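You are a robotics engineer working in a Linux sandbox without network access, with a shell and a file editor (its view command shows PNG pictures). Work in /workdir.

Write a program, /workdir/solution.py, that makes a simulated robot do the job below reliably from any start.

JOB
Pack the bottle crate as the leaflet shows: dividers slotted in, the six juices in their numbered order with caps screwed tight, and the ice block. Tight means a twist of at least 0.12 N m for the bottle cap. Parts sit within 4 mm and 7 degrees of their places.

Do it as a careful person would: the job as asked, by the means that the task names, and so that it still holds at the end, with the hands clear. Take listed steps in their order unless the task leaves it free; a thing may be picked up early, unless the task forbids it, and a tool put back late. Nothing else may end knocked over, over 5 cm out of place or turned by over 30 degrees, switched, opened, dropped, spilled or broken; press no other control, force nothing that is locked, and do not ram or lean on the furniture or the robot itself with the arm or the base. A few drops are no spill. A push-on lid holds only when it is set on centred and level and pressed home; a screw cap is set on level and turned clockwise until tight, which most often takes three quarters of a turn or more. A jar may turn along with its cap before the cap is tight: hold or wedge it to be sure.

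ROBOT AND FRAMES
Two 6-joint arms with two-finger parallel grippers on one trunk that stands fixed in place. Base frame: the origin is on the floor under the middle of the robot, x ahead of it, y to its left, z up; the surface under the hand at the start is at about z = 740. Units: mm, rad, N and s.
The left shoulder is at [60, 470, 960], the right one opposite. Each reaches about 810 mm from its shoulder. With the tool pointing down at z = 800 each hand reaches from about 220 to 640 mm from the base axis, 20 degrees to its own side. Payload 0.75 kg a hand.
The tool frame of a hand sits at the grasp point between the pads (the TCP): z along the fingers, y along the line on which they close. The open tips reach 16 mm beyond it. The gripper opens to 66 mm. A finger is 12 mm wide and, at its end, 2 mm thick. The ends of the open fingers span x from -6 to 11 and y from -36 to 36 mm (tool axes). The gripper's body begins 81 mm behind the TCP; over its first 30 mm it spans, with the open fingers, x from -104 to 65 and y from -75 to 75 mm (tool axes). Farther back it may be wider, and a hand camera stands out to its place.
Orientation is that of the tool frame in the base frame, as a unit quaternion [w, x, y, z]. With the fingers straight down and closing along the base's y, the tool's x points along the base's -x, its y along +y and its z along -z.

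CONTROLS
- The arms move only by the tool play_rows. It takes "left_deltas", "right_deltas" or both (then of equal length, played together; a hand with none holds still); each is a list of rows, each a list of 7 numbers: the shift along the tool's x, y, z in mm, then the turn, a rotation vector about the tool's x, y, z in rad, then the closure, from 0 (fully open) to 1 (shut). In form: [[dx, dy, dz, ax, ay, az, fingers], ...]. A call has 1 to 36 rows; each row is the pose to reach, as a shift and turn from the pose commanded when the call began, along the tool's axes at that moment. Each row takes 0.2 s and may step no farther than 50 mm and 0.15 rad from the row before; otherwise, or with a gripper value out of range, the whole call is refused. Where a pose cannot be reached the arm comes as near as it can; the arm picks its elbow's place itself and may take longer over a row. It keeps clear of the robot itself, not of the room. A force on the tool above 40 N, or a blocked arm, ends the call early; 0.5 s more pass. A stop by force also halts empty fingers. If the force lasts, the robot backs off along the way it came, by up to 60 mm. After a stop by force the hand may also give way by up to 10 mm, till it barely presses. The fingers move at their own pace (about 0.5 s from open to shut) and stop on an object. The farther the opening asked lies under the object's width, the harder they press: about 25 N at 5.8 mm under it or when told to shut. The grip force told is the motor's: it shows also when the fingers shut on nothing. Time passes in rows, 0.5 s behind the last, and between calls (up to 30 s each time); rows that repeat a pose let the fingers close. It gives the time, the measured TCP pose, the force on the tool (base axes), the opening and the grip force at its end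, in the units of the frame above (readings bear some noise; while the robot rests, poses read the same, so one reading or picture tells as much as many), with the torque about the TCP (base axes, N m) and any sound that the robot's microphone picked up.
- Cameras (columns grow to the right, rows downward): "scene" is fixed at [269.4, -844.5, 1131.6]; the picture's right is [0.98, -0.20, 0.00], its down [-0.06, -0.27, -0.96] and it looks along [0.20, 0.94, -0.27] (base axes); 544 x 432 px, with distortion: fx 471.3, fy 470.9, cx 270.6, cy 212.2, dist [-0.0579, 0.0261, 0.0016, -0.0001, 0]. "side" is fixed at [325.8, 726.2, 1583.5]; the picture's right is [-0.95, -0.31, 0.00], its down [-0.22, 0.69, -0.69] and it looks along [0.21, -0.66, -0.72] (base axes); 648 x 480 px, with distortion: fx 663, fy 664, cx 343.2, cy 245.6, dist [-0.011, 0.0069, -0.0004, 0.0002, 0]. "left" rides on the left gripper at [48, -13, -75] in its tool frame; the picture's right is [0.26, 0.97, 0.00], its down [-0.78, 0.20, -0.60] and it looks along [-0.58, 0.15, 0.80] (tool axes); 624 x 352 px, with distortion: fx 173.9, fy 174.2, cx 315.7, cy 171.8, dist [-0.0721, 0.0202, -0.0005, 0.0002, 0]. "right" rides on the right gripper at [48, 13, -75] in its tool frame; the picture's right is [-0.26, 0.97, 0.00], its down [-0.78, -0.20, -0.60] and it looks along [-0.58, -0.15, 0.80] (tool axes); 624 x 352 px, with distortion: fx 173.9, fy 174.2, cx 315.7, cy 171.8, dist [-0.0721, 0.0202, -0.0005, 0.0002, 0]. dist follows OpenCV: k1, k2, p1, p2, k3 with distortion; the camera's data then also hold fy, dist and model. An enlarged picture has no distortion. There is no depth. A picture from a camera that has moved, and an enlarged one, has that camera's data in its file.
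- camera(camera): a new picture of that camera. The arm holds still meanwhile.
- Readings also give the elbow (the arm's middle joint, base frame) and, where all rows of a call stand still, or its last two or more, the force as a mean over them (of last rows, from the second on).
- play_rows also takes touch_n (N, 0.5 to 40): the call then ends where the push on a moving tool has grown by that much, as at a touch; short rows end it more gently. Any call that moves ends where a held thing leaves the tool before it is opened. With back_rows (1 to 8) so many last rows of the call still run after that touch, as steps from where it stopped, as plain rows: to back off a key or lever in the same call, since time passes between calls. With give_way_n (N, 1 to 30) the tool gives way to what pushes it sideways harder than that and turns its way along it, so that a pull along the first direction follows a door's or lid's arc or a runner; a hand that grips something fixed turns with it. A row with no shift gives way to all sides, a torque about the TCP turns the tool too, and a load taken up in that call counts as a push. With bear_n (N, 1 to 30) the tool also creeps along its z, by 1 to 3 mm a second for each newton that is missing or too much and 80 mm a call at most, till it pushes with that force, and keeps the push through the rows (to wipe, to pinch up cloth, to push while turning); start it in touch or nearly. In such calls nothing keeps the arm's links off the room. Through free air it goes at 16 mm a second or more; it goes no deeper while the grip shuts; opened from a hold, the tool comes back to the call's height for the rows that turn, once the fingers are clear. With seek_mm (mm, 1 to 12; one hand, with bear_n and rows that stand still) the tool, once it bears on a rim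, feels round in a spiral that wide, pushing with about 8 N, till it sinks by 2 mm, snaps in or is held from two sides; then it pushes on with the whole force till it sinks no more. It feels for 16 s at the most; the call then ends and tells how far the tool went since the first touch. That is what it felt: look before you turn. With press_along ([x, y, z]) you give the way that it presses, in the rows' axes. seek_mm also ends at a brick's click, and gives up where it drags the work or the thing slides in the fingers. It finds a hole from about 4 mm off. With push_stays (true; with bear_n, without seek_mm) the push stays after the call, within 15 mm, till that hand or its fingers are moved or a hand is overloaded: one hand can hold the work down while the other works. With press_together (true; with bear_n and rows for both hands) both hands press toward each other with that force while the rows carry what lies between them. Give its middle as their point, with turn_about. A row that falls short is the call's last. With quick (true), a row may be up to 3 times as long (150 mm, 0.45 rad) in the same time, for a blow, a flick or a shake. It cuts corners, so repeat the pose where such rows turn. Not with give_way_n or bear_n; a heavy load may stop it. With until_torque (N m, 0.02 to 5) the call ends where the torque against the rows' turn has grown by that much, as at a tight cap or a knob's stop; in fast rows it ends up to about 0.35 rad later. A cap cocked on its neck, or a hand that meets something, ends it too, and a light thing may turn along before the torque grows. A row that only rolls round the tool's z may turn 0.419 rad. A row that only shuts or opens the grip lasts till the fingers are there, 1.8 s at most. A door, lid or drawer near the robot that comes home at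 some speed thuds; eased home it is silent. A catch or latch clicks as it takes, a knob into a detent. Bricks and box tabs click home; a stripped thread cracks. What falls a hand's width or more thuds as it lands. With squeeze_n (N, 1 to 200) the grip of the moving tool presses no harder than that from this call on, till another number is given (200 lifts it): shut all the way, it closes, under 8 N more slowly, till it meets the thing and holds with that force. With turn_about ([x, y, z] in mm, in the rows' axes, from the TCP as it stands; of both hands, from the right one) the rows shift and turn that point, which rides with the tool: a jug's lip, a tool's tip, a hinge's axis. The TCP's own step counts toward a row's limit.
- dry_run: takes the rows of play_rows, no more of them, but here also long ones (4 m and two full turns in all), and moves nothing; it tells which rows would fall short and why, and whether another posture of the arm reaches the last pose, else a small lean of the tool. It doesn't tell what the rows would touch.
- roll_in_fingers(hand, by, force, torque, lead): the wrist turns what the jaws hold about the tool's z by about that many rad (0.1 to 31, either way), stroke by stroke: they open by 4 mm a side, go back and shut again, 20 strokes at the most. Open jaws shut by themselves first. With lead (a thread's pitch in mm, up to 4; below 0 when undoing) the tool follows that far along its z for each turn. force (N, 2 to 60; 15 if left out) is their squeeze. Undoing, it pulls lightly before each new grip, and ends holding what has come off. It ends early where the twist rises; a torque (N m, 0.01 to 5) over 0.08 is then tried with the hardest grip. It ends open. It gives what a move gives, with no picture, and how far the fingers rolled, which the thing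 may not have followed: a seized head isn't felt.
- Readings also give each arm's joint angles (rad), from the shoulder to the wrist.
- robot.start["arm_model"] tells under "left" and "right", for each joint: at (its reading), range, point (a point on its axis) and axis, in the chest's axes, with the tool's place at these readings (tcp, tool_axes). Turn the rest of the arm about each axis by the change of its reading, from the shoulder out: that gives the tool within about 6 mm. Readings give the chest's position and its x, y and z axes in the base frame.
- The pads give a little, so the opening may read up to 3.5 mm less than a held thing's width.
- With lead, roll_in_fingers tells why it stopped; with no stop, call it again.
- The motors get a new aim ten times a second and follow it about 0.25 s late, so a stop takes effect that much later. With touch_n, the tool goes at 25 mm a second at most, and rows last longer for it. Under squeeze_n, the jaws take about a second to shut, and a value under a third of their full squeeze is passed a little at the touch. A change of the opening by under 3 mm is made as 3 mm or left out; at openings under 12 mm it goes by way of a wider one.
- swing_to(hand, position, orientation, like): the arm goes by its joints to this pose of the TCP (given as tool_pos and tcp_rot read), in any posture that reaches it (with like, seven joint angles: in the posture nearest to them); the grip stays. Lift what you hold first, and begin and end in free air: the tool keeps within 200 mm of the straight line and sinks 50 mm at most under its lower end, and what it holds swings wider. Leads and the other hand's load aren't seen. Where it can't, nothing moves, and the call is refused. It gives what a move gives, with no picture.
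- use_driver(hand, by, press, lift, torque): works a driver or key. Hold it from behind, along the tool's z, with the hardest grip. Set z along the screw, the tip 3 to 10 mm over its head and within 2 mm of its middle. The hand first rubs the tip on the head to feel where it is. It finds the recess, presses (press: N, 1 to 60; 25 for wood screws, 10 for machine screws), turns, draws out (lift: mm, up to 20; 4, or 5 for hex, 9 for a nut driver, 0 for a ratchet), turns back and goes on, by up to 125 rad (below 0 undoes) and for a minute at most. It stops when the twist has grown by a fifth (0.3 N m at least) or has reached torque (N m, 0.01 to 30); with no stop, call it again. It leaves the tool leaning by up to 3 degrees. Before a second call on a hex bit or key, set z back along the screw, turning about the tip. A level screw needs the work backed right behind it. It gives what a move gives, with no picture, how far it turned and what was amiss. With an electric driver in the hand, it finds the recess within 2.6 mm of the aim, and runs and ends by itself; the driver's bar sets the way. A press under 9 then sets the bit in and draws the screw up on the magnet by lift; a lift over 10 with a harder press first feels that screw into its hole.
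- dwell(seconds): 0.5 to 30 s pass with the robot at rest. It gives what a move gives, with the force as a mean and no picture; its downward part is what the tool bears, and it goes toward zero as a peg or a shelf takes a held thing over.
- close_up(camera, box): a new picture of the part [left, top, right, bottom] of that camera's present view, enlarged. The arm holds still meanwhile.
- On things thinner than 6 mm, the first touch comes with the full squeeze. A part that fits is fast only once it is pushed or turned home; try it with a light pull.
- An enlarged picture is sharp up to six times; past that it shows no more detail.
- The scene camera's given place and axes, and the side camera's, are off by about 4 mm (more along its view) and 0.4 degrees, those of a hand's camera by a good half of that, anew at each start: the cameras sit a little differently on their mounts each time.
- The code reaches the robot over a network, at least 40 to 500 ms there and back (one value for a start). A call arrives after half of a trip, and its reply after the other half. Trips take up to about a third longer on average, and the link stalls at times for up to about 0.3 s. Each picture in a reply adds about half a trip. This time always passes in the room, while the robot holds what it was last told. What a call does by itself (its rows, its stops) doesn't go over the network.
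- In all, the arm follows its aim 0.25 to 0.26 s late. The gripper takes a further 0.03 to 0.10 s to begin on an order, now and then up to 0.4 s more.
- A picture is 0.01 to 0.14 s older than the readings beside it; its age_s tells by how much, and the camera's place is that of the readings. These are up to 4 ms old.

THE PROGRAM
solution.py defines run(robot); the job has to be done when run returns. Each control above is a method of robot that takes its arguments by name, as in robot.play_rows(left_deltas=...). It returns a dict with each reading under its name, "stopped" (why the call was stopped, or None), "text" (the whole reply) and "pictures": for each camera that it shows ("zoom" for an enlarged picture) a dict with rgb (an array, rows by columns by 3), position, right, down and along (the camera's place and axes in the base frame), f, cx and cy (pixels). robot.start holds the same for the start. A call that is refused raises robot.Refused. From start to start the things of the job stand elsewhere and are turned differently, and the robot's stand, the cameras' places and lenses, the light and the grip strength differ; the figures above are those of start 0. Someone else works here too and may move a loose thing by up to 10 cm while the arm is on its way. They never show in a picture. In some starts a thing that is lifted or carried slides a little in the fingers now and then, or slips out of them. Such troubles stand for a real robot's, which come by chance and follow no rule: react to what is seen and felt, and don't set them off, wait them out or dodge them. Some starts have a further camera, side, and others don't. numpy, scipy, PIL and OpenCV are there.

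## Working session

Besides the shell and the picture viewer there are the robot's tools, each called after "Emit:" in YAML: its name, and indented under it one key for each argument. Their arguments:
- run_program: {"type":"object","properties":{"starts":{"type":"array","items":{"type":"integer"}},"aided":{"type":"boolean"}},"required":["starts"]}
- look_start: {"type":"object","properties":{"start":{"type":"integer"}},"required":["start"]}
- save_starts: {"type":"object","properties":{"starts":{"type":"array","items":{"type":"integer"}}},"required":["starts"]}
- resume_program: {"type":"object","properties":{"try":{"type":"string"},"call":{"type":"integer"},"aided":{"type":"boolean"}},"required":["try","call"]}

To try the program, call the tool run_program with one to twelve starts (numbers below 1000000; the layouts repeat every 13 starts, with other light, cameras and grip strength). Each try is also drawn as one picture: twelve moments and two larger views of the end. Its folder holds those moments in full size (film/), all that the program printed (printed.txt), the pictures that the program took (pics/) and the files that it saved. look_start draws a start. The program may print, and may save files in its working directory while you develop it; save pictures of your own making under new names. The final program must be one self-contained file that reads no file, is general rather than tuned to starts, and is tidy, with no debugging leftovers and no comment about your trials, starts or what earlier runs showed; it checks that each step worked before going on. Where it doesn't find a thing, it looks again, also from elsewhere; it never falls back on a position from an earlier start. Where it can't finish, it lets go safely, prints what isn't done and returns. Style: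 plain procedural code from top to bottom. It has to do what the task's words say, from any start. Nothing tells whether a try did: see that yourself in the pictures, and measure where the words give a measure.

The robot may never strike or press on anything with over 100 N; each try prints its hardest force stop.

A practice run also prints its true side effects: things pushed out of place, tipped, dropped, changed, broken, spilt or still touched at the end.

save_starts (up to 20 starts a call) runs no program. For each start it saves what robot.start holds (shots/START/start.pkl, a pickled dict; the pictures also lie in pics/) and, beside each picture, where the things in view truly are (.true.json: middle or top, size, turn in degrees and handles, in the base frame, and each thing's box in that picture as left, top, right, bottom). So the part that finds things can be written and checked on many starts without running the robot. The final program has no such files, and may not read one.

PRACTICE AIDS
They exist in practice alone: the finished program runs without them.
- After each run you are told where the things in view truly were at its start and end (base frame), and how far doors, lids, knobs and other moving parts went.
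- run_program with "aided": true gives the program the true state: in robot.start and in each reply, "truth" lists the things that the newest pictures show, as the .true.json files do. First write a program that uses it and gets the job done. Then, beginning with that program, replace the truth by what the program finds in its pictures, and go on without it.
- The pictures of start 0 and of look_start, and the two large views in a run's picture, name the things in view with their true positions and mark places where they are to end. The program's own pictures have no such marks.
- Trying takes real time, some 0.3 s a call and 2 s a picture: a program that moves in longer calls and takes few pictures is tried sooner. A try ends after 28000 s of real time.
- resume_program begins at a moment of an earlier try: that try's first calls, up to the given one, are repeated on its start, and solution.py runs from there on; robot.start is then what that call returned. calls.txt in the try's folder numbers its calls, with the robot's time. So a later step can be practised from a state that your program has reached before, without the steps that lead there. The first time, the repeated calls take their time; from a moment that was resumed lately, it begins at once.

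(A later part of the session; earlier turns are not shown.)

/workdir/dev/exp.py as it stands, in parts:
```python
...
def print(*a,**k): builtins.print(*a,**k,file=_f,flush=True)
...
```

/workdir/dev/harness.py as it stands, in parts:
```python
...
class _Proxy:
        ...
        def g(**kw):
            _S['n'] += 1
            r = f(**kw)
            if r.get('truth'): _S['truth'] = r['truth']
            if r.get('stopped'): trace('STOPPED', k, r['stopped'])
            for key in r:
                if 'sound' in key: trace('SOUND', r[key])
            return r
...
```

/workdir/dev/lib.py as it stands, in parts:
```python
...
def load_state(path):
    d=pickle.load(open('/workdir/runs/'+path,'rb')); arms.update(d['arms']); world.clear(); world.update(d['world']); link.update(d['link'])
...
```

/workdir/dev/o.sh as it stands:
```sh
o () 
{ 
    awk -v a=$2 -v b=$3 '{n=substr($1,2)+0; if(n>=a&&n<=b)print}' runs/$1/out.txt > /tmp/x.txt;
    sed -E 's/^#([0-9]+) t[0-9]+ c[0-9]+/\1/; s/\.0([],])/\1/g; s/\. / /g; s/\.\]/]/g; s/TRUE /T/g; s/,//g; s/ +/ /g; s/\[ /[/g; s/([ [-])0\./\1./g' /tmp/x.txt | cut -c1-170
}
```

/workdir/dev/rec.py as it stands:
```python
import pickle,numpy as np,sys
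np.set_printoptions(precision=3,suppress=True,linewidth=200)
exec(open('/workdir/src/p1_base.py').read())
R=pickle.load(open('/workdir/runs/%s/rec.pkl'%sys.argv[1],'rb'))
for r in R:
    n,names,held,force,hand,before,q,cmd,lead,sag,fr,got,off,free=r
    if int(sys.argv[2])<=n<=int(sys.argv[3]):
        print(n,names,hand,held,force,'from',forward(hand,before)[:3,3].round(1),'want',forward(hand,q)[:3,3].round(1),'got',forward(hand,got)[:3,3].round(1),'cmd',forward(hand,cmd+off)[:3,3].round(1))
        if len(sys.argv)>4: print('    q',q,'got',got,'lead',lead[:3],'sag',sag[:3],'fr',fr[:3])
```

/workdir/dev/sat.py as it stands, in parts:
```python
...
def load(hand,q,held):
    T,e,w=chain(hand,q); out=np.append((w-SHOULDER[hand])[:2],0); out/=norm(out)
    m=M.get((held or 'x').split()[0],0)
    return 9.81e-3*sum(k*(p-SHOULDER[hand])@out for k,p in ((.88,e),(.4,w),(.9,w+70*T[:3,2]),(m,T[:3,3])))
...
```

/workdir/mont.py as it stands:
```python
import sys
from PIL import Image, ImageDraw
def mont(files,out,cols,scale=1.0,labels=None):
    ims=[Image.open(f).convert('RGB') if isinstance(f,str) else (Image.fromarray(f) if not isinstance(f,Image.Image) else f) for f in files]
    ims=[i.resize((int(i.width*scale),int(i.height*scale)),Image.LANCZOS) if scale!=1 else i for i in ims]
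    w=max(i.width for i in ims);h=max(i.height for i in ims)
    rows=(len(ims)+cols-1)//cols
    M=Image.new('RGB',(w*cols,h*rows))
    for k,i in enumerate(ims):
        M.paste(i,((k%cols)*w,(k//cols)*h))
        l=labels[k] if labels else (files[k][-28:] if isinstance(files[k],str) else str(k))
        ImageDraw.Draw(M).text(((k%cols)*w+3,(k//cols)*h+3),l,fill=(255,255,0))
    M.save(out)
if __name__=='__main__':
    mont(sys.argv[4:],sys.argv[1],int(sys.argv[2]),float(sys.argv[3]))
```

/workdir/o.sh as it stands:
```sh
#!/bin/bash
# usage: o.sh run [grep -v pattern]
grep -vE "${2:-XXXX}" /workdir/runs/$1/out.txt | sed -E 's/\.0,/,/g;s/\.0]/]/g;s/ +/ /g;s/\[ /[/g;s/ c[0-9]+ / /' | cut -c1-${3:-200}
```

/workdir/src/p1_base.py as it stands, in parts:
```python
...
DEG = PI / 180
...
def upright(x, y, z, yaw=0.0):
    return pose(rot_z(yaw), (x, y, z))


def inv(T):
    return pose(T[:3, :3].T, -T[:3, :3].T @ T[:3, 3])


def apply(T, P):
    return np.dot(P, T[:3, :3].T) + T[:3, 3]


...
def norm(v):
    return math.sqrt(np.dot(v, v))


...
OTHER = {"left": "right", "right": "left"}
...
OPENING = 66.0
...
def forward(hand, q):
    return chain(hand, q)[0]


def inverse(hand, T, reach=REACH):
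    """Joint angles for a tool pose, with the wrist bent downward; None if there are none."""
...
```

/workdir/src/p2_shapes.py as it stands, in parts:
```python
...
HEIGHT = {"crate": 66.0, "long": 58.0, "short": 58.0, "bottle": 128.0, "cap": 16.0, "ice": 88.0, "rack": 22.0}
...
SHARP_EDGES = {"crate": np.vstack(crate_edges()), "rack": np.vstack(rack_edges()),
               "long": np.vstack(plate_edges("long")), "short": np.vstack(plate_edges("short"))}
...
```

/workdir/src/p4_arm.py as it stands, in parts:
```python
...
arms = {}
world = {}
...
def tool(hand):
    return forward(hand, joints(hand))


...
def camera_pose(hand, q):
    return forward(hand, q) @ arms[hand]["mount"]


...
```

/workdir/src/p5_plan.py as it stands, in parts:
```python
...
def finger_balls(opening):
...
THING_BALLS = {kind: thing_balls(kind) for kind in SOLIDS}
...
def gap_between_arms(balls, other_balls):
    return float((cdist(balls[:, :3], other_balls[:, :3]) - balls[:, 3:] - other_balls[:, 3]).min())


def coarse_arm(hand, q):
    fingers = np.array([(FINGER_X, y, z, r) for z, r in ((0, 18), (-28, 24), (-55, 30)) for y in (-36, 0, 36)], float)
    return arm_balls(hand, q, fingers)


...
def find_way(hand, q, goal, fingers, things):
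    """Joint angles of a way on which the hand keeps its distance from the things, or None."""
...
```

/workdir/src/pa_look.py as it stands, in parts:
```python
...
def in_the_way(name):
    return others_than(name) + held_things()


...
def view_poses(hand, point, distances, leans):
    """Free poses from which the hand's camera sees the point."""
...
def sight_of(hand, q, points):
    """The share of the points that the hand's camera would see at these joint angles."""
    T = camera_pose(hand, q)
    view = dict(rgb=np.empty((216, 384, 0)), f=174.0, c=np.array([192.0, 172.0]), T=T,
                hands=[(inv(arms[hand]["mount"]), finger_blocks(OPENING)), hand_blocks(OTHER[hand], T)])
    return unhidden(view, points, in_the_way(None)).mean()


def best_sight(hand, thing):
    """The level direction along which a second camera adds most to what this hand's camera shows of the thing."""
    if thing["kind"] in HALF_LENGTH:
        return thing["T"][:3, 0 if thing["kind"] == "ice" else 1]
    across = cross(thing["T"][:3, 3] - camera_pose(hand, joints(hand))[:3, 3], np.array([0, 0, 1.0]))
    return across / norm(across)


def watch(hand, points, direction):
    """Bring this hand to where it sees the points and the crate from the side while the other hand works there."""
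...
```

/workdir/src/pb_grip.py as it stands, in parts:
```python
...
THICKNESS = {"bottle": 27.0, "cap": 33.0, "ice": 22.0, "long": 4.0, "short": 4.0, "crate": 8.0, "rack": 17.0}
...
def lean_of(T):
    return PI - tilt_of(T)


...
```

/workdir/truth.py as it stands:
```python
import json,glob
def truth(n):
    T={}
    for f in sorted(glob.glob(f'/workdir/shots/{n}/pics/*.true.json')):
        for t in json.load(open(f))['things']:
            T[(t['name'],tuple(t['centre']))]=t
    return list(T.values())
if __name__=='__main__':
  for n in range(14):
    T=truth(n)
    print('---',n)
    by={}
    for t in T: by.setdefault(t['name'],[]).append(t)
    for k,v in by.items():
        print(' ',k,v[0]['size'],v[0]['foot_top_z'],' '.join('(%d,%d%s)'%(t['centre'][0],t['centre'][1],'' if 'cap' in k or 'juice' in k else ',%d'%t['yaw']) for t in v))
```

View /workdir/m.png

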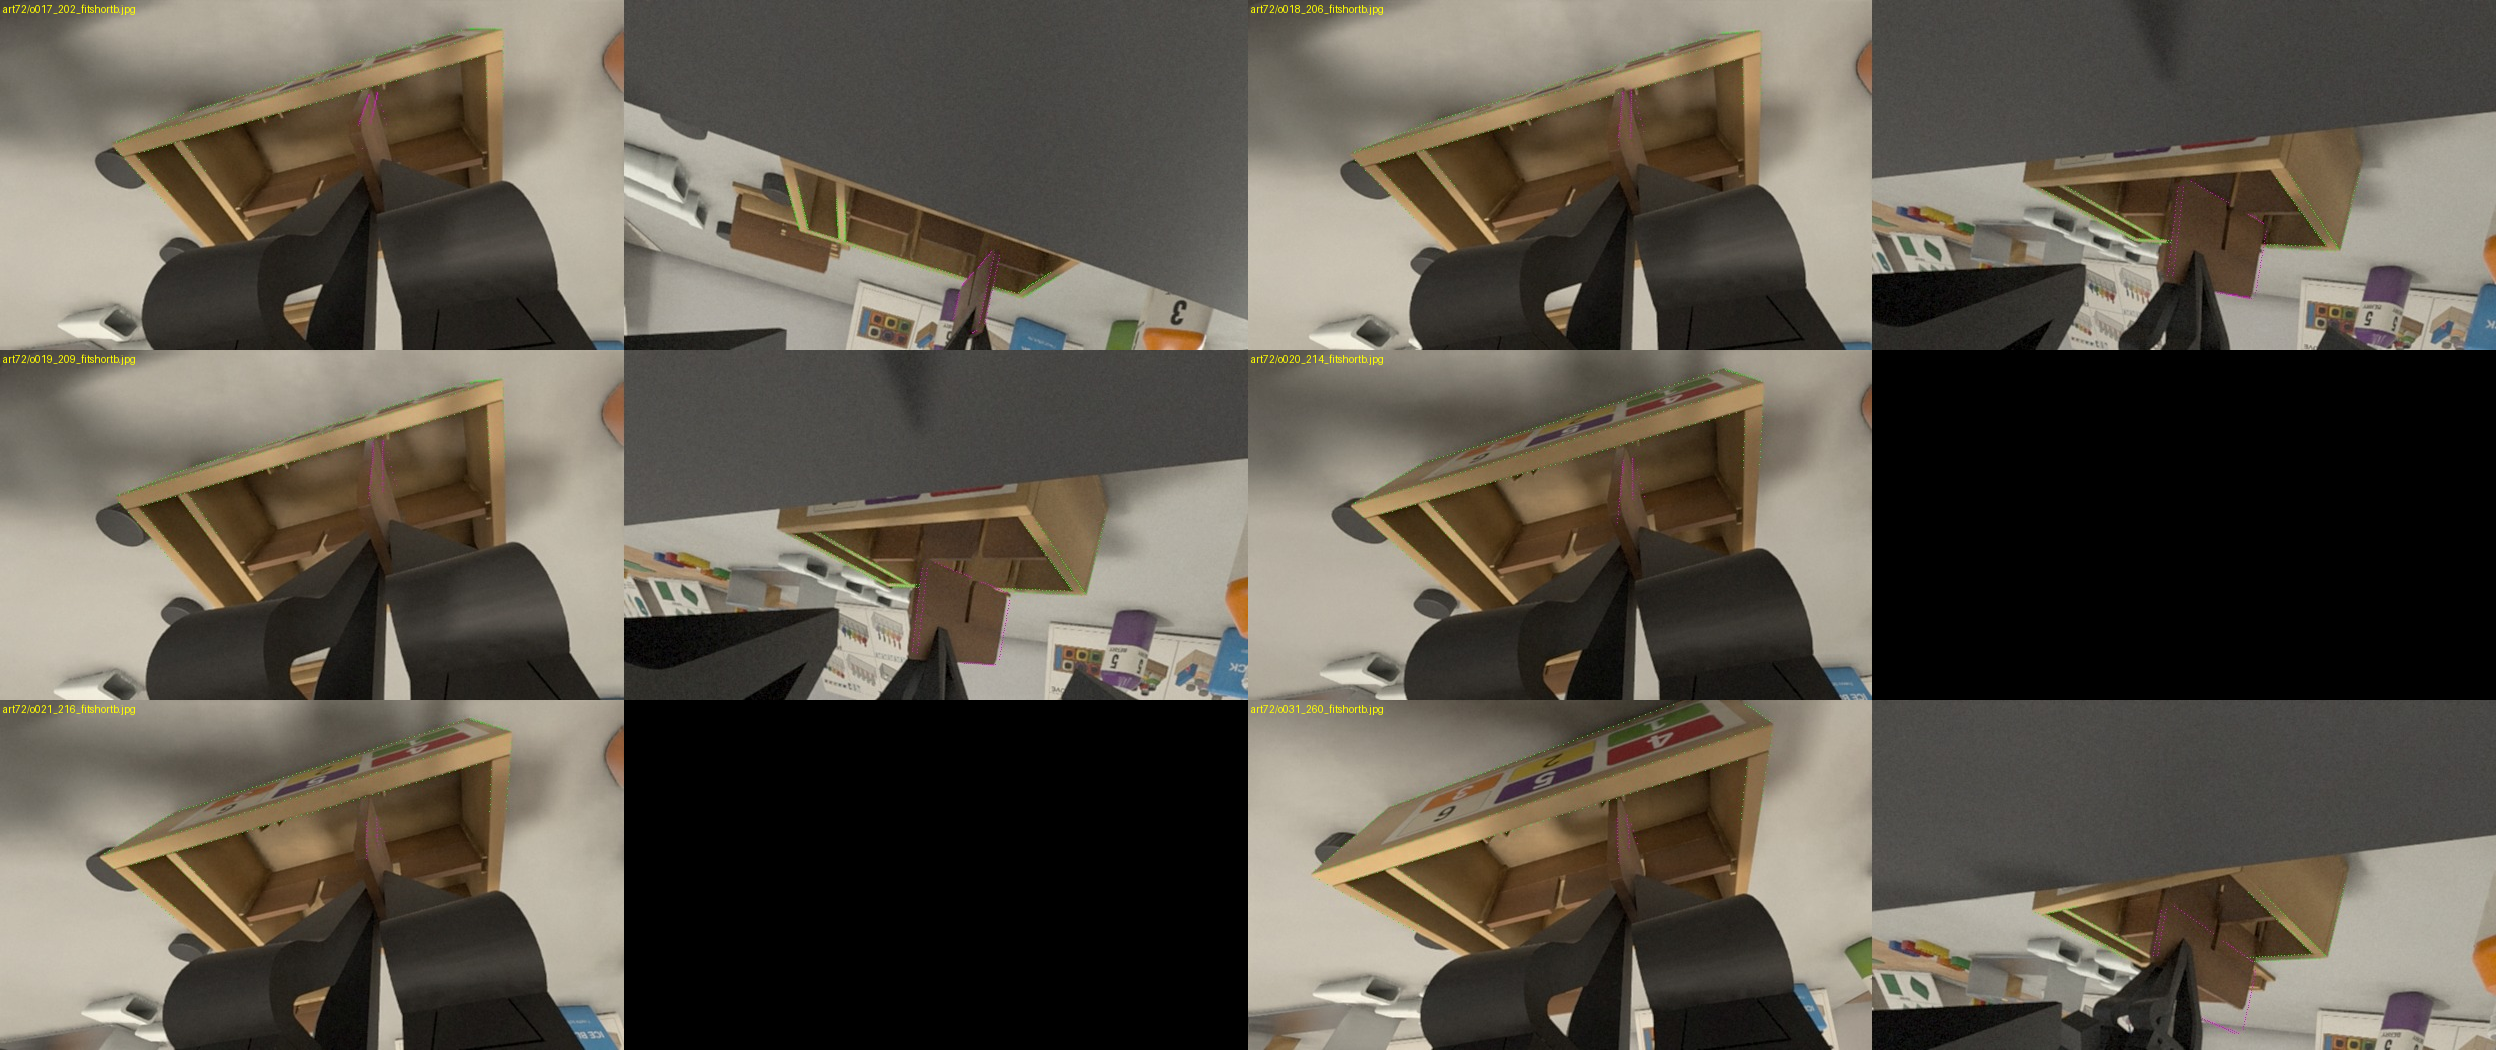

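```bash
cd /workdir; . dev/o.sh; o 049_start72 294 470 | grep -vE "own|line up" | cut -c1-140; python3 dev/rec.py 049_start72 404 410 v | cut -c1-220;  o 049_start58 215 240 | cut -c1-150; python3 dev/rec.py 049_start58 218 232 v | cut -c1-220
```

```text
294 find near crate <294.6 -29.8 739.8 y-80.9 t0.1> [(0.94 1033) (0.9 1044) (0.94 1033) (0.84 1094)] T[296 -31 773] y-81.0 t0 err [-1.4 1.2 
294 find near rack <537.1 -128.7 739.8 y-85.2 t0.1> [(0.8 1043) (0.76 1018) (0.78 1054) (0.67 1036)] 
294 found [('crate' [295 -30] 0) ('rack' [537 -129] np.float64(0.57)) ('short b' [361 -328] 0) ('bottle 1' [534 347] np.float64(0.41)) ('bot
294 CHECKPOINT recovered
298 held short b [.49] 2 in hand [2.3 -.1 8.9] [0 -4.3 -0 ] T[290 11 828] y-172.0 t5 err [.4 1.8 9.5] .7
303 held short b [.67] 2 in hand [2.8 -.2 10.8] [-0 -2.2 0 ] T[288 9 831] y-171.0 t3 err [1.2 1 -1.1] .0
308 held short b [.66] 2 in hand [1.1 .1 2 ] [-0 -1.3 -0 ] T[285 8 841] y-170.0 t0 err [1 1.2 -3.4] .5
313 held short b [.64] 2 in hand [-1 -0 -1.7] [0 1.7 -0 ] T[284 8 843] y-169.0 t1 err [.8 1.1 -2.2] -.5
317 lowered 56.00 [3.6 1.1 7.3] [.8 -.3 10.5]
319 held short b [.65] 2 in hand [-1.9 -.2 1.4] [0 5.8 -0 ] T[287 9 826] y-169.0 t5 err [2.1 .9 -.9] -.0
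319 entered 8.07 [-.1 -.8 3.1] [-53.4 -1 -1.8] [53.2 -.6 8.1]
319 CAUGHT -1.00
322 held short b [.65] 2 in hand [.2 .4 -1.8] [-.1 0 0 ] T[285 9 849] y-169.0 t5 err [.6 1.3 -3 ] .1
327 held short b [.7] 2 in hand [-.8 -.2 -.2] [0 0 -0] T[282 6 840] y-168.0 t1 err [1.7 .8 -1 ] -.4
332 held short b [.69] 2 in hand [.5 .2 -.1] [0 .4 0 ] T[285 4 841] y-168.0 t1 err [.6 .8 -1.1] -.3
337 held short b [.72] 2 in hand [.1 -0 -.1] [-0 -.1 0 ] T[283 4 842] y-168.0 t1 err [1.4 1.8 -1.2] -.2
338 lowered 56.00 [2.8 1 6.6] [.2 -2 9.8]
340 held short b [.59] 2 in hand [-2.8 -.2 -0 ] [0 6.8 -0 ] T[286 7 828] y-168.0 t6 err [2.1 .7 -1.4] .1
340 entered 9.90 [.3 -1.1 4.4] [-52.9 -1.5 -1.2] [53.5 -.6 9.9]
340 CAUGHT -1.00
343 held short b [.63] 2 in hand [1.7 .2 1.4] [-0 -1.2 0 ] T[286 7 847] y-168.0 t6 err [1.3 1.8 -2.7] -.0
348 held short b [.69] 2 in hand [-1.3 0 -1.6] [-0 1 0] T[282 6 842] y-168.0 t1 err [1.9 1.2 -1.2] -.2
353 held short b [.62] 2 in hand [1.1 0 1.7] [0 -.6 -0 ] T[283 5 842] y-168.0 t0 err [1.8 1.6 -2.4] -.2
358 held short b [.71] 2 in hand [-1 0 -1.6] [-0 .8 -0 ] T[285 5 841] y-168.0 t1 err [1.3 1.3 -.8] -.2
363 lowered 56.00 [3.8 1 6.3] [-.7 -2.2 10.1]
365 held short b [.55] 2 in hand [-.9 -.4 1.7] [0 6.3 -0 ] T[288 7 826] y-167.0 t7 err [1.6 1 -1.9] -.7
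365 entered 7.09 [.3 -.1 1.8] [-52.9 -.8 -3.5] [53.6 .6 7.1]
365 CAUGHT -.00
368 held short b [.59] 2 in hand [-.2 .4 -.4] [-0 .7 0 ] T[286 7 848] y-167.0 t8 err [1.2 1.4 -2.8] -.5
373 held short b [.63] 2 in hand [-.5 -0 .2] [0 .4 -0 ] T[283 4 841] y-168.0 t2 err [2.4 1.8 -1.7] -.2
378 held short b [.66] 2 in hand [.3 .1 .1] [-0 -.1 0 ] T[284 3 842] y-169.0 t1 err [2.4 1.8 -2.1] .5
379 lowered 56.00 [1 1.5 5.8] [-1.3 .3 9.6]
381 held short b [.57] 2 in hand [-.3 0 -.9] [-0 3.8 -0 ] T[286 6 830] y-167.0 t4 err [.7 1.6 -2.3] -.6
381 entered 7.40 [2.3 -1.6 4.5] [-51.1 -2.2 1.7] [55.7 -.9 7.4]
381 CAUGHT -.00
384 held short b [.65] 2 in hand [-1.1 -.1 .4] [-0 0 0] T[285 6 848] y-168.0 t4 err [2.5 1.1 -2 ] .3
389 held short b [.63] 2 in hand [-.2 -0 .4] [0 .2 -0 ] T[284 9 844] y-168.0 t1 err [2 1.6 -1 ] -.2
394 held short b [.64] 2 in hand [.1 .1 .1] [-0 -.1 0 ] T[283 8 843] y-168.0 t1 err [2.5 1.6 -2.1] -.2
399 held short b [.64] 2 in hand [.1 0 -.2] [0 -0 -0] T[285 4 843] y-169.0 t1 err [2.2 1.9 -2.2] .3
403 lowered 56.00 [-.4 .6 -.8] [.8 1.3 2]
405 held short b [.63] 2 in hand [-2.4 -.1 -.9] [0 1.3 -0 ] T[284 7 824] y-169.0 t1 err [3.3 1.6 -.5] .5
405 entered 1.33 [.3 -1.1 -.1] [-53.2 -1.1 -1.6] [53.8 -1.2 1.3]
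406 lowered 40.75 [-.1 .6 .1] [1 2.3 2.3]
407 lowered 28.50 [-.4 -.4 -2 ] [-.2 -1.5 2.7]
408 SHORT row 1 (row 1: the arm would meet the robot's body; short by 5.0 mm and .0 rad)
410 CHECKPOINT setback
430 find near crate <290.2 -37.3 739.8 y-78.0 t0.1> [(0.82 995) (0.95 945) (0.95 945) (0.82 995)] T[292 -38 773] y-78.0 t0 err [-1.8 .6 -.2]
430 find near rack <537.2 -128.8 739.8 y-85.2 t0.1> [(0.78 1054) (0.78 1056) (0.77 1062) (0.56 1053)] 
430 found [('crate' [290 -37] 0) ('rack' [537 -129] np.float64(0.57)) ('short b' [340 -328] 0) ('bottle 1' [534 347] np.float64(0.38)) ('bot
430 CHECKPOINT recovered
434 held short b [.61] 2 in hand [2.2 .2 .3] [-0 -.5 0 ] T[277 2 839] y-168.0 t1 err [1.7 1.8 -1.2] .1
438 held short b [.6] 2 in hand [-.4 -0 -.3] [0 .1 -0 ] T[282 3 844] y-168.0 t0 err [2.2 1.4 -1.4] .2
439 lowered 56.00 [.4 1.5 0 ] [.5 2.6 2.6]
441 held short b [.63] 2 in hand [-.5 -.1 -.2] [0 .2 -0 ] T[282 3 824] y-168.0 t0 err [1.9 2.1 -.5] .2
441 entered .62 [-1.2 -2.3 .3] [-54.7 -2.1 .1] [52.3 -2.5 .6]
442 lowered 40.75 [.2 1.4 -0 ] [.1 2.3 1.6]
443 lowered 28.50 [-.2 .8 .2] [.4 1.6 2.7]
444 SHORT row 2 (row 2: the arm would meet the robot's body; short by 7.0 mm and .0 rad)
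446 CHECKPOINT setback
466 find near crate <287.6 -40.6 739.8 y-76.9 t0.1> [(0.83 1027) (0.94 980) (0.94 980) (0.83 1027)] T[289 -41 773] y-77.0 t0 err [-1.4 .3 -.
466 find near rack <537.5 -128.8 739.9 y-85.2 t0.1> [(0.79 932) (0.78 932) (0.77 936) (0.56 935)] 
466 found [('crate' [288 -41] 0) ('rack' [538 -129] np.float64(0.57)) ('short b' [338 -327] 0) ('bottle 1' [535 347] np.float64(0.4)) ('bott
466 CHECKPOINT recovered
466 slide crate crate left <320.0 -20.0 740.0 y-76.9 t0.0> lean .00 .00
470 at grip crate [-.9 -.1 .3] [0 .1 .1]
406 ['slide', 'carry', 'lower'] right short b [1.0, 2.3, 2.3] from [249.2   0.3 847.5] want [248.3  -0.7 831.3] got [248.2  -0.1 831.5] cmd [247.5   1.1 832.9]
    q [ 1.419  0.586  1.665 -0.882  0.844  1.811] got [ 1.418  0.583  1.668 -0.884  0.836  1.813] lead [1. 1. 1.] sag [0.    0.019 0.006] fr [0.002 0.016 0.008]
407 ['slide', 'carry', 'lower'] right short b [-0.2, -1.5, 2.7] from [248.2  -0.1 831.5] want [248.3  -0.7 819.1] got [247.9  -1.1 817.1] cmd [247.8   3.4 822.4]
    q [ 1.419  0.612  1.667 -0.902  0.826  1.841] got [ 1.419  0.614  1.669 -0.902  0.823  1.843] lead [1.    1.    0.136] sag [0.    0.019 0.006] fr [0.002 0.016 0.007]
410 ['slide', 'carry', 'lower'] right short b [0.3, 1.6, -1.3] from [247.9  -1.1 817.1] want [248.3  -0.6 806.8] got [248.   -1.  815.8] cmd [248.    4.8 811.1]
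    q [ 1.419  0.638  1.669 -0.923  0.809  1.871] got [ 1.419  0.618  1.668 -0.903  0.822  1.847] lead [ 1.     1.    -0.397] sag [0.    0.019 0.006] fr [0.002 0.016 0.007]
215 refind bottle 1 left <550.5 182.2 740.3 y82.0 t1.0> .74 261 moved [-.6 -0 .3] T[550 184 804] y-98.0 t0 err [.9 -2.8 .2] .0
219 at grip bottle 1 [.2 -.8 -1.2] [-.2 .2 .2]
223 shut bottle 1 26.20 33.00
226 own (0.97 311 array([-.3 1.4 -2.3]))
226 held bottle 1 [.76] 1 in hand [-1.5 .1 4.3] [-.5 1.9 -1 ] T[281 33 943] y-97.0 t1 err [.3 -1.1 -2.2] 1.0
226 line up [2.3 4.1 -4.7] [1.8 -2.4 1.2]
229 own (0.96 380 array([.1 -.3 .5]))
229 held bottle 1 [.71] 1 in hand [.3 -.3 -1 ] [.3 -.2 1.5] T[284 34 951] y-99.0 t2 err [-0 -1.9 -1.5] .4
229 line up [.5 -.8 .3] [-.3 .6 -1.6]
230 SHORT row 4 (row 4: the arm would meet the other arm; short by 10.0 mm and .0 rad)
232 SETBACK Trouble('the bottle 1 was held up: left hand out of reach approached as far as the arm can') ['pack2390' 'put_in_crate2170' 'lower2075' 'c
232 CHECKPOINT setback
239 held bottle 1 [.66] 1 in hand [-.5 .4 1.4] [.3 .2 1.3] T[549 183 826] y-98.0 t1 err [1.1 -3.5 -.7] -1.3
218 ['slide', 'settle', 'approach'] left None [7.2, -3.8, -2.1] from [552.  181.8 867.9] want [551.7 180.6 868.7] got [551.9 179.8 867.2] cmd [554.5 176.9 890.2]
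    q [ 0.501  0.726  1.117  0.099  1.11  -0.475] got [ 0.504  0.729  1.118  0.094  1.105 -0.474] lead [ 1. -1.  1.] sag [0.    0.023 0.008] fr [0.002 0.018 0.009]
219 ['slide', 'settle', 'approach'] left None [4.1, -1.7, -3.2] from [551.9 179.8 867.2] want [551.7 180.6 868.7] got [550.7 180.4 869.8] cmd [555.2 178.9 895. ]
    q [ 0.501  0.726  1.117  0.099  1.11  -0.475] got [ 0.504  0.724  1.118  0.093  1.114 -0.474] lead [-1.    -1.     0.373] sag [0.    0.023 0.008] fr [0.002 0.018 0.009]
224 ['slide', 'carry', 'pick'] left bottle 1 [2.2, -0.1, -5.5] from [551.1 180.4 873.6] want [551.1 180.4 903.6] got [551.7 180.6 904.9] cmd [557.3 178.9 937.2]
    q [ 0.502  0.688  1.068  0.096  1.193 -0.47 ] got [ 0.502  0.687  1.066  0.092  1.193 -0.474] lead [-1. -1. -1.] sag [0.    0.026 0.01 ] fr [0.002 0.02  0.011]
225 ['travel', 'put_in_crate', 'pack'] left bottle 1 [0.7, 0.0, 0.4] from [551.7 180.6 904.9] want [ 284.3   30.  1015.5] got [ 282.1   30.5 1011.5] cmd [ 284.5   29.3 1017.9]
    q [ 1.116  0.337  1.274 -0.041  1.336  0.19 ] got [ 1.12   0.341  1.281 -0.044  1.336  0.197] lead [1. 1. 1.] sag [0.    0.022 0.01 ] fr [0.002 0.016 0.011]
227 ['slide', 'carry', 'line_up'] left bottle 1 [4.2, -8.4, 0.1] from [ 282.1   30.5 1011.5] want [ 282.5   33.8 1016.3] got [ 280.2   33.7 1014.4] cmd [ 282.6   35.2 1034.3]
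    q [ 1.115  0.292  1.345 -0.042  1.267  0.173] got [ 1.12   0.293  1.35  -0.044  1.267  0.179] lead [-1. -1.  1.] sag [0.    0.021 0.01 ] fr [0.002 0.016 0.011]
228 ['slide', 'settle', 'line_up'] left bottle 1 [1.3, -2.9, -3.5] from [ 280.2   33.7 1014.4] want [ 282.5   33.8 1016.3] got [ 283.1   34.3 1016.5] cmd [ 286.3   32.2 1042.7]
    q [ 1.115  0.292  1.345 -0.042  1.267  0.173] got [ 1.113  0.288  1.352 -0.039  1.26   0.17 ] lead [-1. -1. -1.] sag [0.    0.021 0.011] fr [0.002 0.016 0.011]
232 ['slide', 'carry', 'lower'] left bottle 1 [-0.7, 0.8, -3.2] from [ 283.1   34.3 1016.5] want [282.9  32.6 946.3] got [283.9  35.  967.3] cmd [283.3  31.4 949. ]
    q [ 1.119  0.343  1.505 -0.054  1.065  0.216] got [ 1.112  0.32   1.467 -0.046  1.126  0.193] lead [1. 1. 1.] sag [0.    0.021 0.01 ] fr [0.002 0.016 0.011]
```

```bash
cd /workdir; sed -n 1,176p src/p5_plan.py
```

```text
# ---------------------------------------------------------------- keeping clear
# Hands and carried things are sets of balls (x, y, z, radius); what they must not touch
# is a set of blocks whose upright edges are rounded.

CARRY = 55.0
LEAFLET_FOOT, LEAFLET_SLOPE = 700.0, 0.7
ROUNDED = {kind: (blocks, np.zeros(len(blocks))) for kind, blocks in SOLIDS.items()}
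ROUNDED["bottle"] = np.array([centred(14, 14, 0, 94), centred(5, 5, 94, 103), centred(0, 0, 103, 128)]), np.array([10, 15, 14])
ROUNDED["cap"] = np.array([centred(0, 0, 0, 16)]), np.array([CAP_RADIUS])
ROUNDED["ice"] = np.array([centred(46, 7, 0, 88)]), np.array([4])
BODY_BALLS = np.array([(x, y, -88, 17) for x in (-10, 10) for y in range(-60, 61, 20)]
                      + [(x, y, -116, 25) for x in (-40, -65, -90) for y in (-4, 4)]
                      + [(x, y, -83, 17) for x in (30, 52) for y in (-13, 13)]
                      + [(0, 0, z, 36) for z in (-120, -150, -175, -200)], float)


def finger_balls(opening):
    balls = []
    for h in (0, 4, 8, 13, 18, 24, 31, 38, 46, 55, 65, 78):
        inner, outer, n = 0.08 * h, min(2 + 0.467 * h, 28), 3 + int(h > 12) * 2
        for y, half in ((inner, min(5.4 + 0.32 * h, 28)), (outer, min(5.4 + 0.19 * h, 20))):
            balls += [(FINGER_X + x, s * (opening / 2 + y), TIP - h, 0) for x in np.linspace(-half, half, n) for s in (-1, 1)]
    return np.array(balls)


def thing_balls(kind):
    if kind in ("bottle", "cap"):
        half, radius, levels = (24, BODY_CORNER, (0, 23, 46, 69, 92)) if kind == "bottle" else (CAP_RADIUS, CAP_RADIUS, (0, 16))
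        points = np.vstack([outline(half, radius, z, 7.0) for z in levels])
    else:
        points = np.vstack(box_edges(SOLIDS[kind][:, 0].min(0), SOLIDS[kind][:, 1].max(0), 8.0, -4.0 * (kind == "crate")))
    return np.c_[points[:, :3], np.zeros(len(points))]


THING_BALLS = {kind: thing_balls(kind) for kind in SOLIDS}


def moved_balls(T, balls):
    return np.c_[apply(T, balls[:, :3]), balls[:, 3]]


def arm_balls(hand, q, fingers=None):
    """Balls for the forearm and the hand's body, followed by those given in the tool's frame."""
    T, elbow, wrist = chain(hand, q)
    forearm = np.c_[wrist + np.linspace(0.12, 1, 8)[:, None] * (elbow - wrist), np.full(8, 38)]
    return np.vstack([forearm, moved_balls(T, BODY_BALLS if fingers is None else np.vstack([BODY_BALLS, fingers]))])


def gap_to_things(balls, things, far=40.0):
    """The least distance between the balls and the things, at most far."""
    for thing in things:
        blocks, radius = ROUNDED[thing["kind"]]
        P = apply(inv(thing["T"]), balls[:, :3])
        outside = np.maximum(blocks[:, 0].min(0) - P, P - blocks[:, 1].max(0)).max(1)
        near = outside - balls[:, 3] - radius.max() < far
        if near.any():
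            d = np.maximum(np.maximum(blocks[:, 0] - P[near, None], P[near, None] - blocks[:, 1]), 0)
            d = np.hypot(np.maximum(np.hypot(d[..., 0], d[..., 1]) - radius, 0), d[..., 2])
            far = min(far, float((d.min(1) - balls[near, 3]).min()))
    return far


def gap_to_room(balls):
    """The least distance to the robot's platform and, for all but the fingers, to the table and the leaflet."""
    x, _, z, r = balls.T
    platform = np.hypot(np.maximum(x - PLATFORM[0], 0), np.maximum(z - PLATFORM[1], 0))
    leaflet = (LEAFLET_FOOT + LEAFLET_SLOPE * (z - TABLE) - x) / math.hypot(1, LEAFLET_SLOPE)
    return float((np.where(r > 0, np.minimum(platform, np.minimum(z - TABLE, leaflet)), platform) - r).min())


def gap_to_clutter(balls):
    """The least level distance between low balls and what stands on the table without being part of the job."""
    low = balls[balls[:, 2] - balls[:, 3] < TABLE + 75]
    if not len(low) or not link["clutter"]:
        return 120.0
    return min(120.0, float((link["clutter"].query(low[:, :2], distance_upper_bound=160)[0] - low[:, 3]).min()))


def gap_between_arms(balls, other_balls):
    return float((cdist(balls[:, :3], other_balls[:, :3]) - balls[:, 3:] - other_balls[:, 3]).min())


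def coarse_arm(hand, q):
    fingers = np.array([(FINGER_X, y, z, r) for z, r in ((0, 18), (-28, 24), (-55, 30)) for y in (-36, 0, 36)], float)
    return arm_balls(hand, q, fingers)


def others_than(*names):
    return [thing for name, thing in world.items() if name not in names and all(arm["held"] != name for arm in arms.values())]


def clearance(hand, q, fingers, things):
    balls = arm_balls(hand, q, fingers)
    return min(gap_to_things(balls, things), gap_to_room(balls))


# ---------------------------------------------------------------- finding a way

def wrist_of(T):
    return T[:3, 3] - WRIST * T[:3, 2]


def swung(A, B, f, turn):
    """A pose between A and B: the wrist goes straight while the tool turns by so much about the vertical."""
    R = rot_z(f * turn) @ A[:3, :3] @ rot(f * rotvec(A[:3, :3].T @ rot_z(-turn) @ B[:3, :3]))
    return pose(R, (1 - f) * wrist_of(A) + f * wrist_of(B) + WRIST * R[:, 2])


def within_reach(hand, T):
    """T drawn level toward the shoulder as far as the arm needs."""
    d = wrist_of(T) - SHOULDER[hand]
    out = math.sqrt(max((REACH - 3) ** 2 - d[2] ** 2, 0))
    return shift(*d[:2] * min(0.0, out / math.hypot(d[0], d[1]) - 1), 0) @ T


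def joint_path(hand, q, legs, step=30.0):
    """Joint angles along legs (from, to, turn), close enough for rows; None if the arm can't follow them."""
    path = []
    for A, B, turn in legs:
        size = max(norm(B[:3, 3] - A[:3, 3]) / step, (abs(turn) + angle_between(pose(rot_z(turn)) @ A, B)) / 0.1)
        n = int(size + 0.95)
        for i in range(n):
            q, last = inverse(hand, within_reach(hand, swung(A, B, (i + 1) / n, turn))), q
            if q is None or np.abs(q - last).max() > 0.5:
                return None
            path.append(q)
    return path


def ways(hand, start, goal, lowest):
    """Ways from start to goal that cross the table at this height or above, the short and low ones first."""
    turn = yaw_of(goal @ inv(start))
    inward = np.array([300.0, 230.0 * SIDE[hand], 0])
    for detour in (None, 0.5, 1.0):
        for level in [lowest] + [z for z in (870, 910, 950, 990, 1030, 1080) if z > lowest + 10]:
            A, B = (shift(0, 0, max(level - T[2, 3], 0)) @ T for T in (start, goal))
            for way_round in (turn, turn - math.copysign(2 * PI, turn)):
                middle = [(A, B, way_round)]
                if detour:
                    M = swung(A, B, 0.5, way_round)
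                    M = shift(*detour * (inward - M[:3, 3] * (1, 1, 0))) @ M
                    middle = [(A, M, way_round / 2), (M, B, way_round / 2)]
                yield [(start, A, 0.0)] + middle + [(B, goal, 0.0)]


def find_way(hand, q, goal, fingers, things):
    """Joint angles of a way on which the hand keeps its distance from the things, or None."""
    q_goal = inverse(hand, goal)
    if q_goal is None:
        return None
    ends = [(forward(hand, end)[:3, 3], min(0.6 * clearance(hand, end, fingers, things), 12.0)) for end in (q, q_goal)]
    start = forward(hand, q)
    hanging = max(-(fingers[:, :3] @ T[2, :3]).min() for T in (start, goal))
    for legs in ways(hand, start, goal, TABLE + CARRY + hanging if norm(goal[:3, 3] - start[:3, 3]) > 50 else 0.0):
        path = joint_path(hand, q, legs)
        if path is None:
            continue
        for step in [f * a + (1 - f) * b for a, b in zip([q] + path, path) for f in (0.5, 0)]:
            balls, place = arm_balls(hand, step, fingers), forward(hand, step)[:3, 3]
            needed = min(20.0, *(gap + 0.1 * max(norm(place - end) - 80, 0) for end, gap in ends))
            if min(gap_to_things(balls, things), gap_to_room(balls), gap_to_clutter(balls) + 60 * (needed < 20)) < needed:
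                break
        else:
            return path
    return None


def loaded_fingers(opening, kind=None, grip=None):
    fingers = finger_balls(opening)
    return fingers if kind is None else np.vstack([fingers, moved_balls(inv(grip), THING_BALLS[kind])])


def resting_pose(hand):
    return tool_at((290, 400 * SIDE[hand], 1040), -0.25 * SIDE[hand])
```

```bash
cd /workdir; cat > dev/w3.py <<'E'
exec(open('/workdir/dev/lib.py').read())
run,call,name=sys.argv[1],int(sys.argv[2]),sys.argv[3]
states=sorted(int(g.split('_')[-1][:-4]) for g in glob.glob(f'/workdir/runs/{run}/state_*.pkl'))
load_state(f'{run}/state_{max(s for s in states if s<=call)}.pkl')
R=pickle.load(open(f'/workdir/runs/{run}/rec.pkl','rb')); Q={}
for r in R:
    if r[0]<=call:
        Q[r[4]]=r[11]
        if r[2]==name: hand=r[4]
joints=lambda h:Q[h]
width=lambda h:66 if h!=hand else THICKNESS[world[name]['kind']]
import re
l=[l for l in open(f'/workdir/runs/{run}/out.txt') if ' held '+name in l and int(l.split()[0][1:])>=call][0]
m=re.search(r'TRUE \[([^\]]*)\] y(-?[\d.]+)',l); c=[float(x) for x in m[1].split(',')]
world[name]['T']=upright(c[0],c[1],c[2]-HEIGHT[world[name]['kind']]/2,float(m[2])*DEG); world[name].pop('base',None)
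arms[hand].update(held=name,grip=inv(world[name]['T'])@tool(hand))
thing=world[name]; points=apply(thing['T'],THING_BALLS[thing['kind']][::3,:3]); direction=best_sight(hand,thing)
busyhand=hand; hand=OTHER[hand]
if len(sys.argv)>4:
    def travel(h,T,polite=True): print('GO',T[:3,3],camera_pose(h,inverse(h,T))[:3,3])
    width=lambda h:66 if h==hand else 4
    t=time.time(); print(watch(hand,points,direction),time.time()-t); sys.exit()
busy = coarse_arm(OTHER[hand], joints(OTHER[hand]))
busy = np.vstack([busy, busy - (0, 0, 70, 0), np.append(apply(tool(OTHER[hand]), (0, 0, -115)), 125)])
outline_of_crate = apply(world["crate"]["T"], SHARP_EDGES["crate"][::6, :3])
middle = (2 * points.mean(0) + world["crate"]["T"][:3, 3]) / 3
def parts(q):
    sight = points.mean(0) - camera_pose(hand, q)[:3, 3]
    return gap_between_arms(coarse_arm(hand, q), busy), sight_of(hand, q, points), min(1.0, 5 * sight_of(hand, q, outline_of_crate)) ** 2, min(1.0, lean_of(forward(hand, q)) / 0.8), min(1.0, 0.2 + 1.3 * abs(sight @ direction) / norm(sight))
print('present',np.array(parts(joints(hand))),tool(hand)[:3,3],camera_pose(hand,joints(hand))[:3,3],joints(hand))
L=sorted(((np.prod(parts(q)[1:]),T,q) for T,q in view_poses(hand, middle, (290, 350, 410), (1.05, 0.85, 0.6))),key=lambda i:-i[0])
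for w,T,q in L[:14]:
    path=find_way(hand, joints(hand), T, finger_balls(OPENING), in_the_way(None))
    print('%.2f'%w,np.array(parts(q)),camera_pose(hand,q)[:3,3].round(),'path',path and round(min(gap_between_arms(coarse_arm(hand, q), busy) for q in path[1:] or path)))
print(len(L))
E
python3 dev/w3.py 049_start72 213 "short b"; python3 dev/w3.py 049_start72 195 "short b"; python3 dev/w3.py 049_start58 225 "bottle 1"
```

```text
present [20.52  0.54  1.    1.    0.95] [159.   137.09 898.33] [ 83.57 182.25 896.05] [ 1.73  0.05  2.55 -1.7   0.87  2.51]
0.79 [79.06  0.79  1.    1.    1.  ] [467. 243. 908.] path None
0.79 [46.72  0.79  1.    1.    1.  ] [451. 224. 960.] path None
0.79 [127.53   0.79   1.     1.     1.  ] [501. 288. 929.] path None
0.79 [93.36  0.79  1.    1.    1.  ] [482. 265. 991.] path None
0.79 [179.84   0.79   1.     1.     1.  ] [535. 333. 949.] path None
0.79 [144.92   0.79   1.     1.     1.  ] [ 512.  306. 1023.] path None
0.68 [61.    0.68  1.    1.    1.  ] [370. 290. 908.] path None
0.68 [108.53   0.68   1.     1.     1.  ] [384. 344. 929.] path None
0.68 [160.44   0.68   1.     1.     1.  ] [398. 399. 949.] path None
0.64 [27.95  0.64  1.    1.    1.  ] [363. 266. 960.] path None
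0.64 [88.77  0.64  1.    1.    1.  ] [254. 351. 929.] path None
0.64 [73.96  0.64  1.    1.    1.  ] [375. 315. 991.] path None
0.64 [125.48   0.64   1.     1.     1.  ] [ 387.  365. 1023.] path None
0.61 [140.33   0.61   1.     1.     1.  ] [245. 406. 949.] path None
57
present [129.54   0.75   1.     1.     0.46] [ 11.23 -29.2  952.09] [-74.11 -50.35 949.78] [ 1.97  0.88  0.87 -0.92  1.91  2.  ]
0.79 [66.56  0.79  1.    1.    1.  ] [468. 247. 905.] path None
0.79 [33.43  0.79  1.    1.    1.  ] [452. 227. 957.] path -48
0.79 [114.31   0.79   1.     1.     1.  ] [501. 292. 926.] path None
0.75 [79.53  0.75  1.    1.    1.  ] [482. 268. 989.] path -50
0.75 [166.29   0.75   1.     1.     1.  ] [535. 337. 947.] path None
0.75 [130.99   0.75   1.     1.     1.  ] [ 512.  309. 1020.] path -51
0.68 [53.97  0.68  1.    1.    1.  ] [370. 293. 905.] path None
0.68 [101.05   0.68   1.     1.     1.  ] [384. 347. 926.] path None
0.68 [152.78   0.68   1.     1.     1.  ] [397. 402. 947.] path None
0.64 [20.25  0.64  1.    1.    1.  ] [363. 269. 957.] path -48
0.64 [88.69  0.64  1.    1.    1.  ] [254. 353. 926.] path None
0.64 [65.94  0.64  1.    1.    1.  ] [375. 318. 989.] path -44
0.61 [140.16   0.61   1.     1.     1.  ] [245. 408. 947.] path None
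0.61 [117.43   0.61   1.     1.     1.  ] [ 387.  368. 1020.] path -38
57
present [-18.92   0.     1.     0.01   1.  ] [328.16 -58.03 845.72] [282.63 -37.57 920.4 ] [ 1.    0.61  1.4  -0.01  1.13  1.12]
0.65 [83.13  0.65  1.    1.    1.  ] [   1.  -72. 1047.] path -49
0.65 [212.45   0.65   1.     1.     1.  ] [ 251. -374. 1005.] path 2
0.65 [137.93   0.65   1.     1.     1.  ] [  15. -209. 1078.] path -40
0.65 [121.06   0.65   1.     1.     1.  ] [ -48.  -85. 1078.] path -49
0.64 [70.16  0.65  1.    1.    0.98] [ 18.  42. 963.] path -108
0.62 [87.23  0.62  1.    1.    1.  ] [ 27. -66. 963.] path -49
0.62 [36.18  0.62  1.    1.    1.  ] [  50.  -58. 1015.] path -50
0.62 [144.82   0.62   1.     1.     1.  ] [  32. -197.  984.] path -40
0.62 [129.8    0.62   1.     1.     1.  ] [-27. -81. 984.] path -47
0.62 [98.98  0.62  1.    1.    1.  ] [  55. -177. 1047.] path -40
0.62 [187.04   0.62   1.     1.     1.  ] [ -12. -232. 1005.] path -40
0.62 [170.92   0.62   1.     1.     1.  ] [ -81.  -97. 1005.] path -47
0.62 [115.74   0.65   1.     1.     0.96] [-37.  48. 984.] path -104
0.62 [68.21  0.68  1.    1.    0.92] [  -7.   46. 1047.] path -108
56
```

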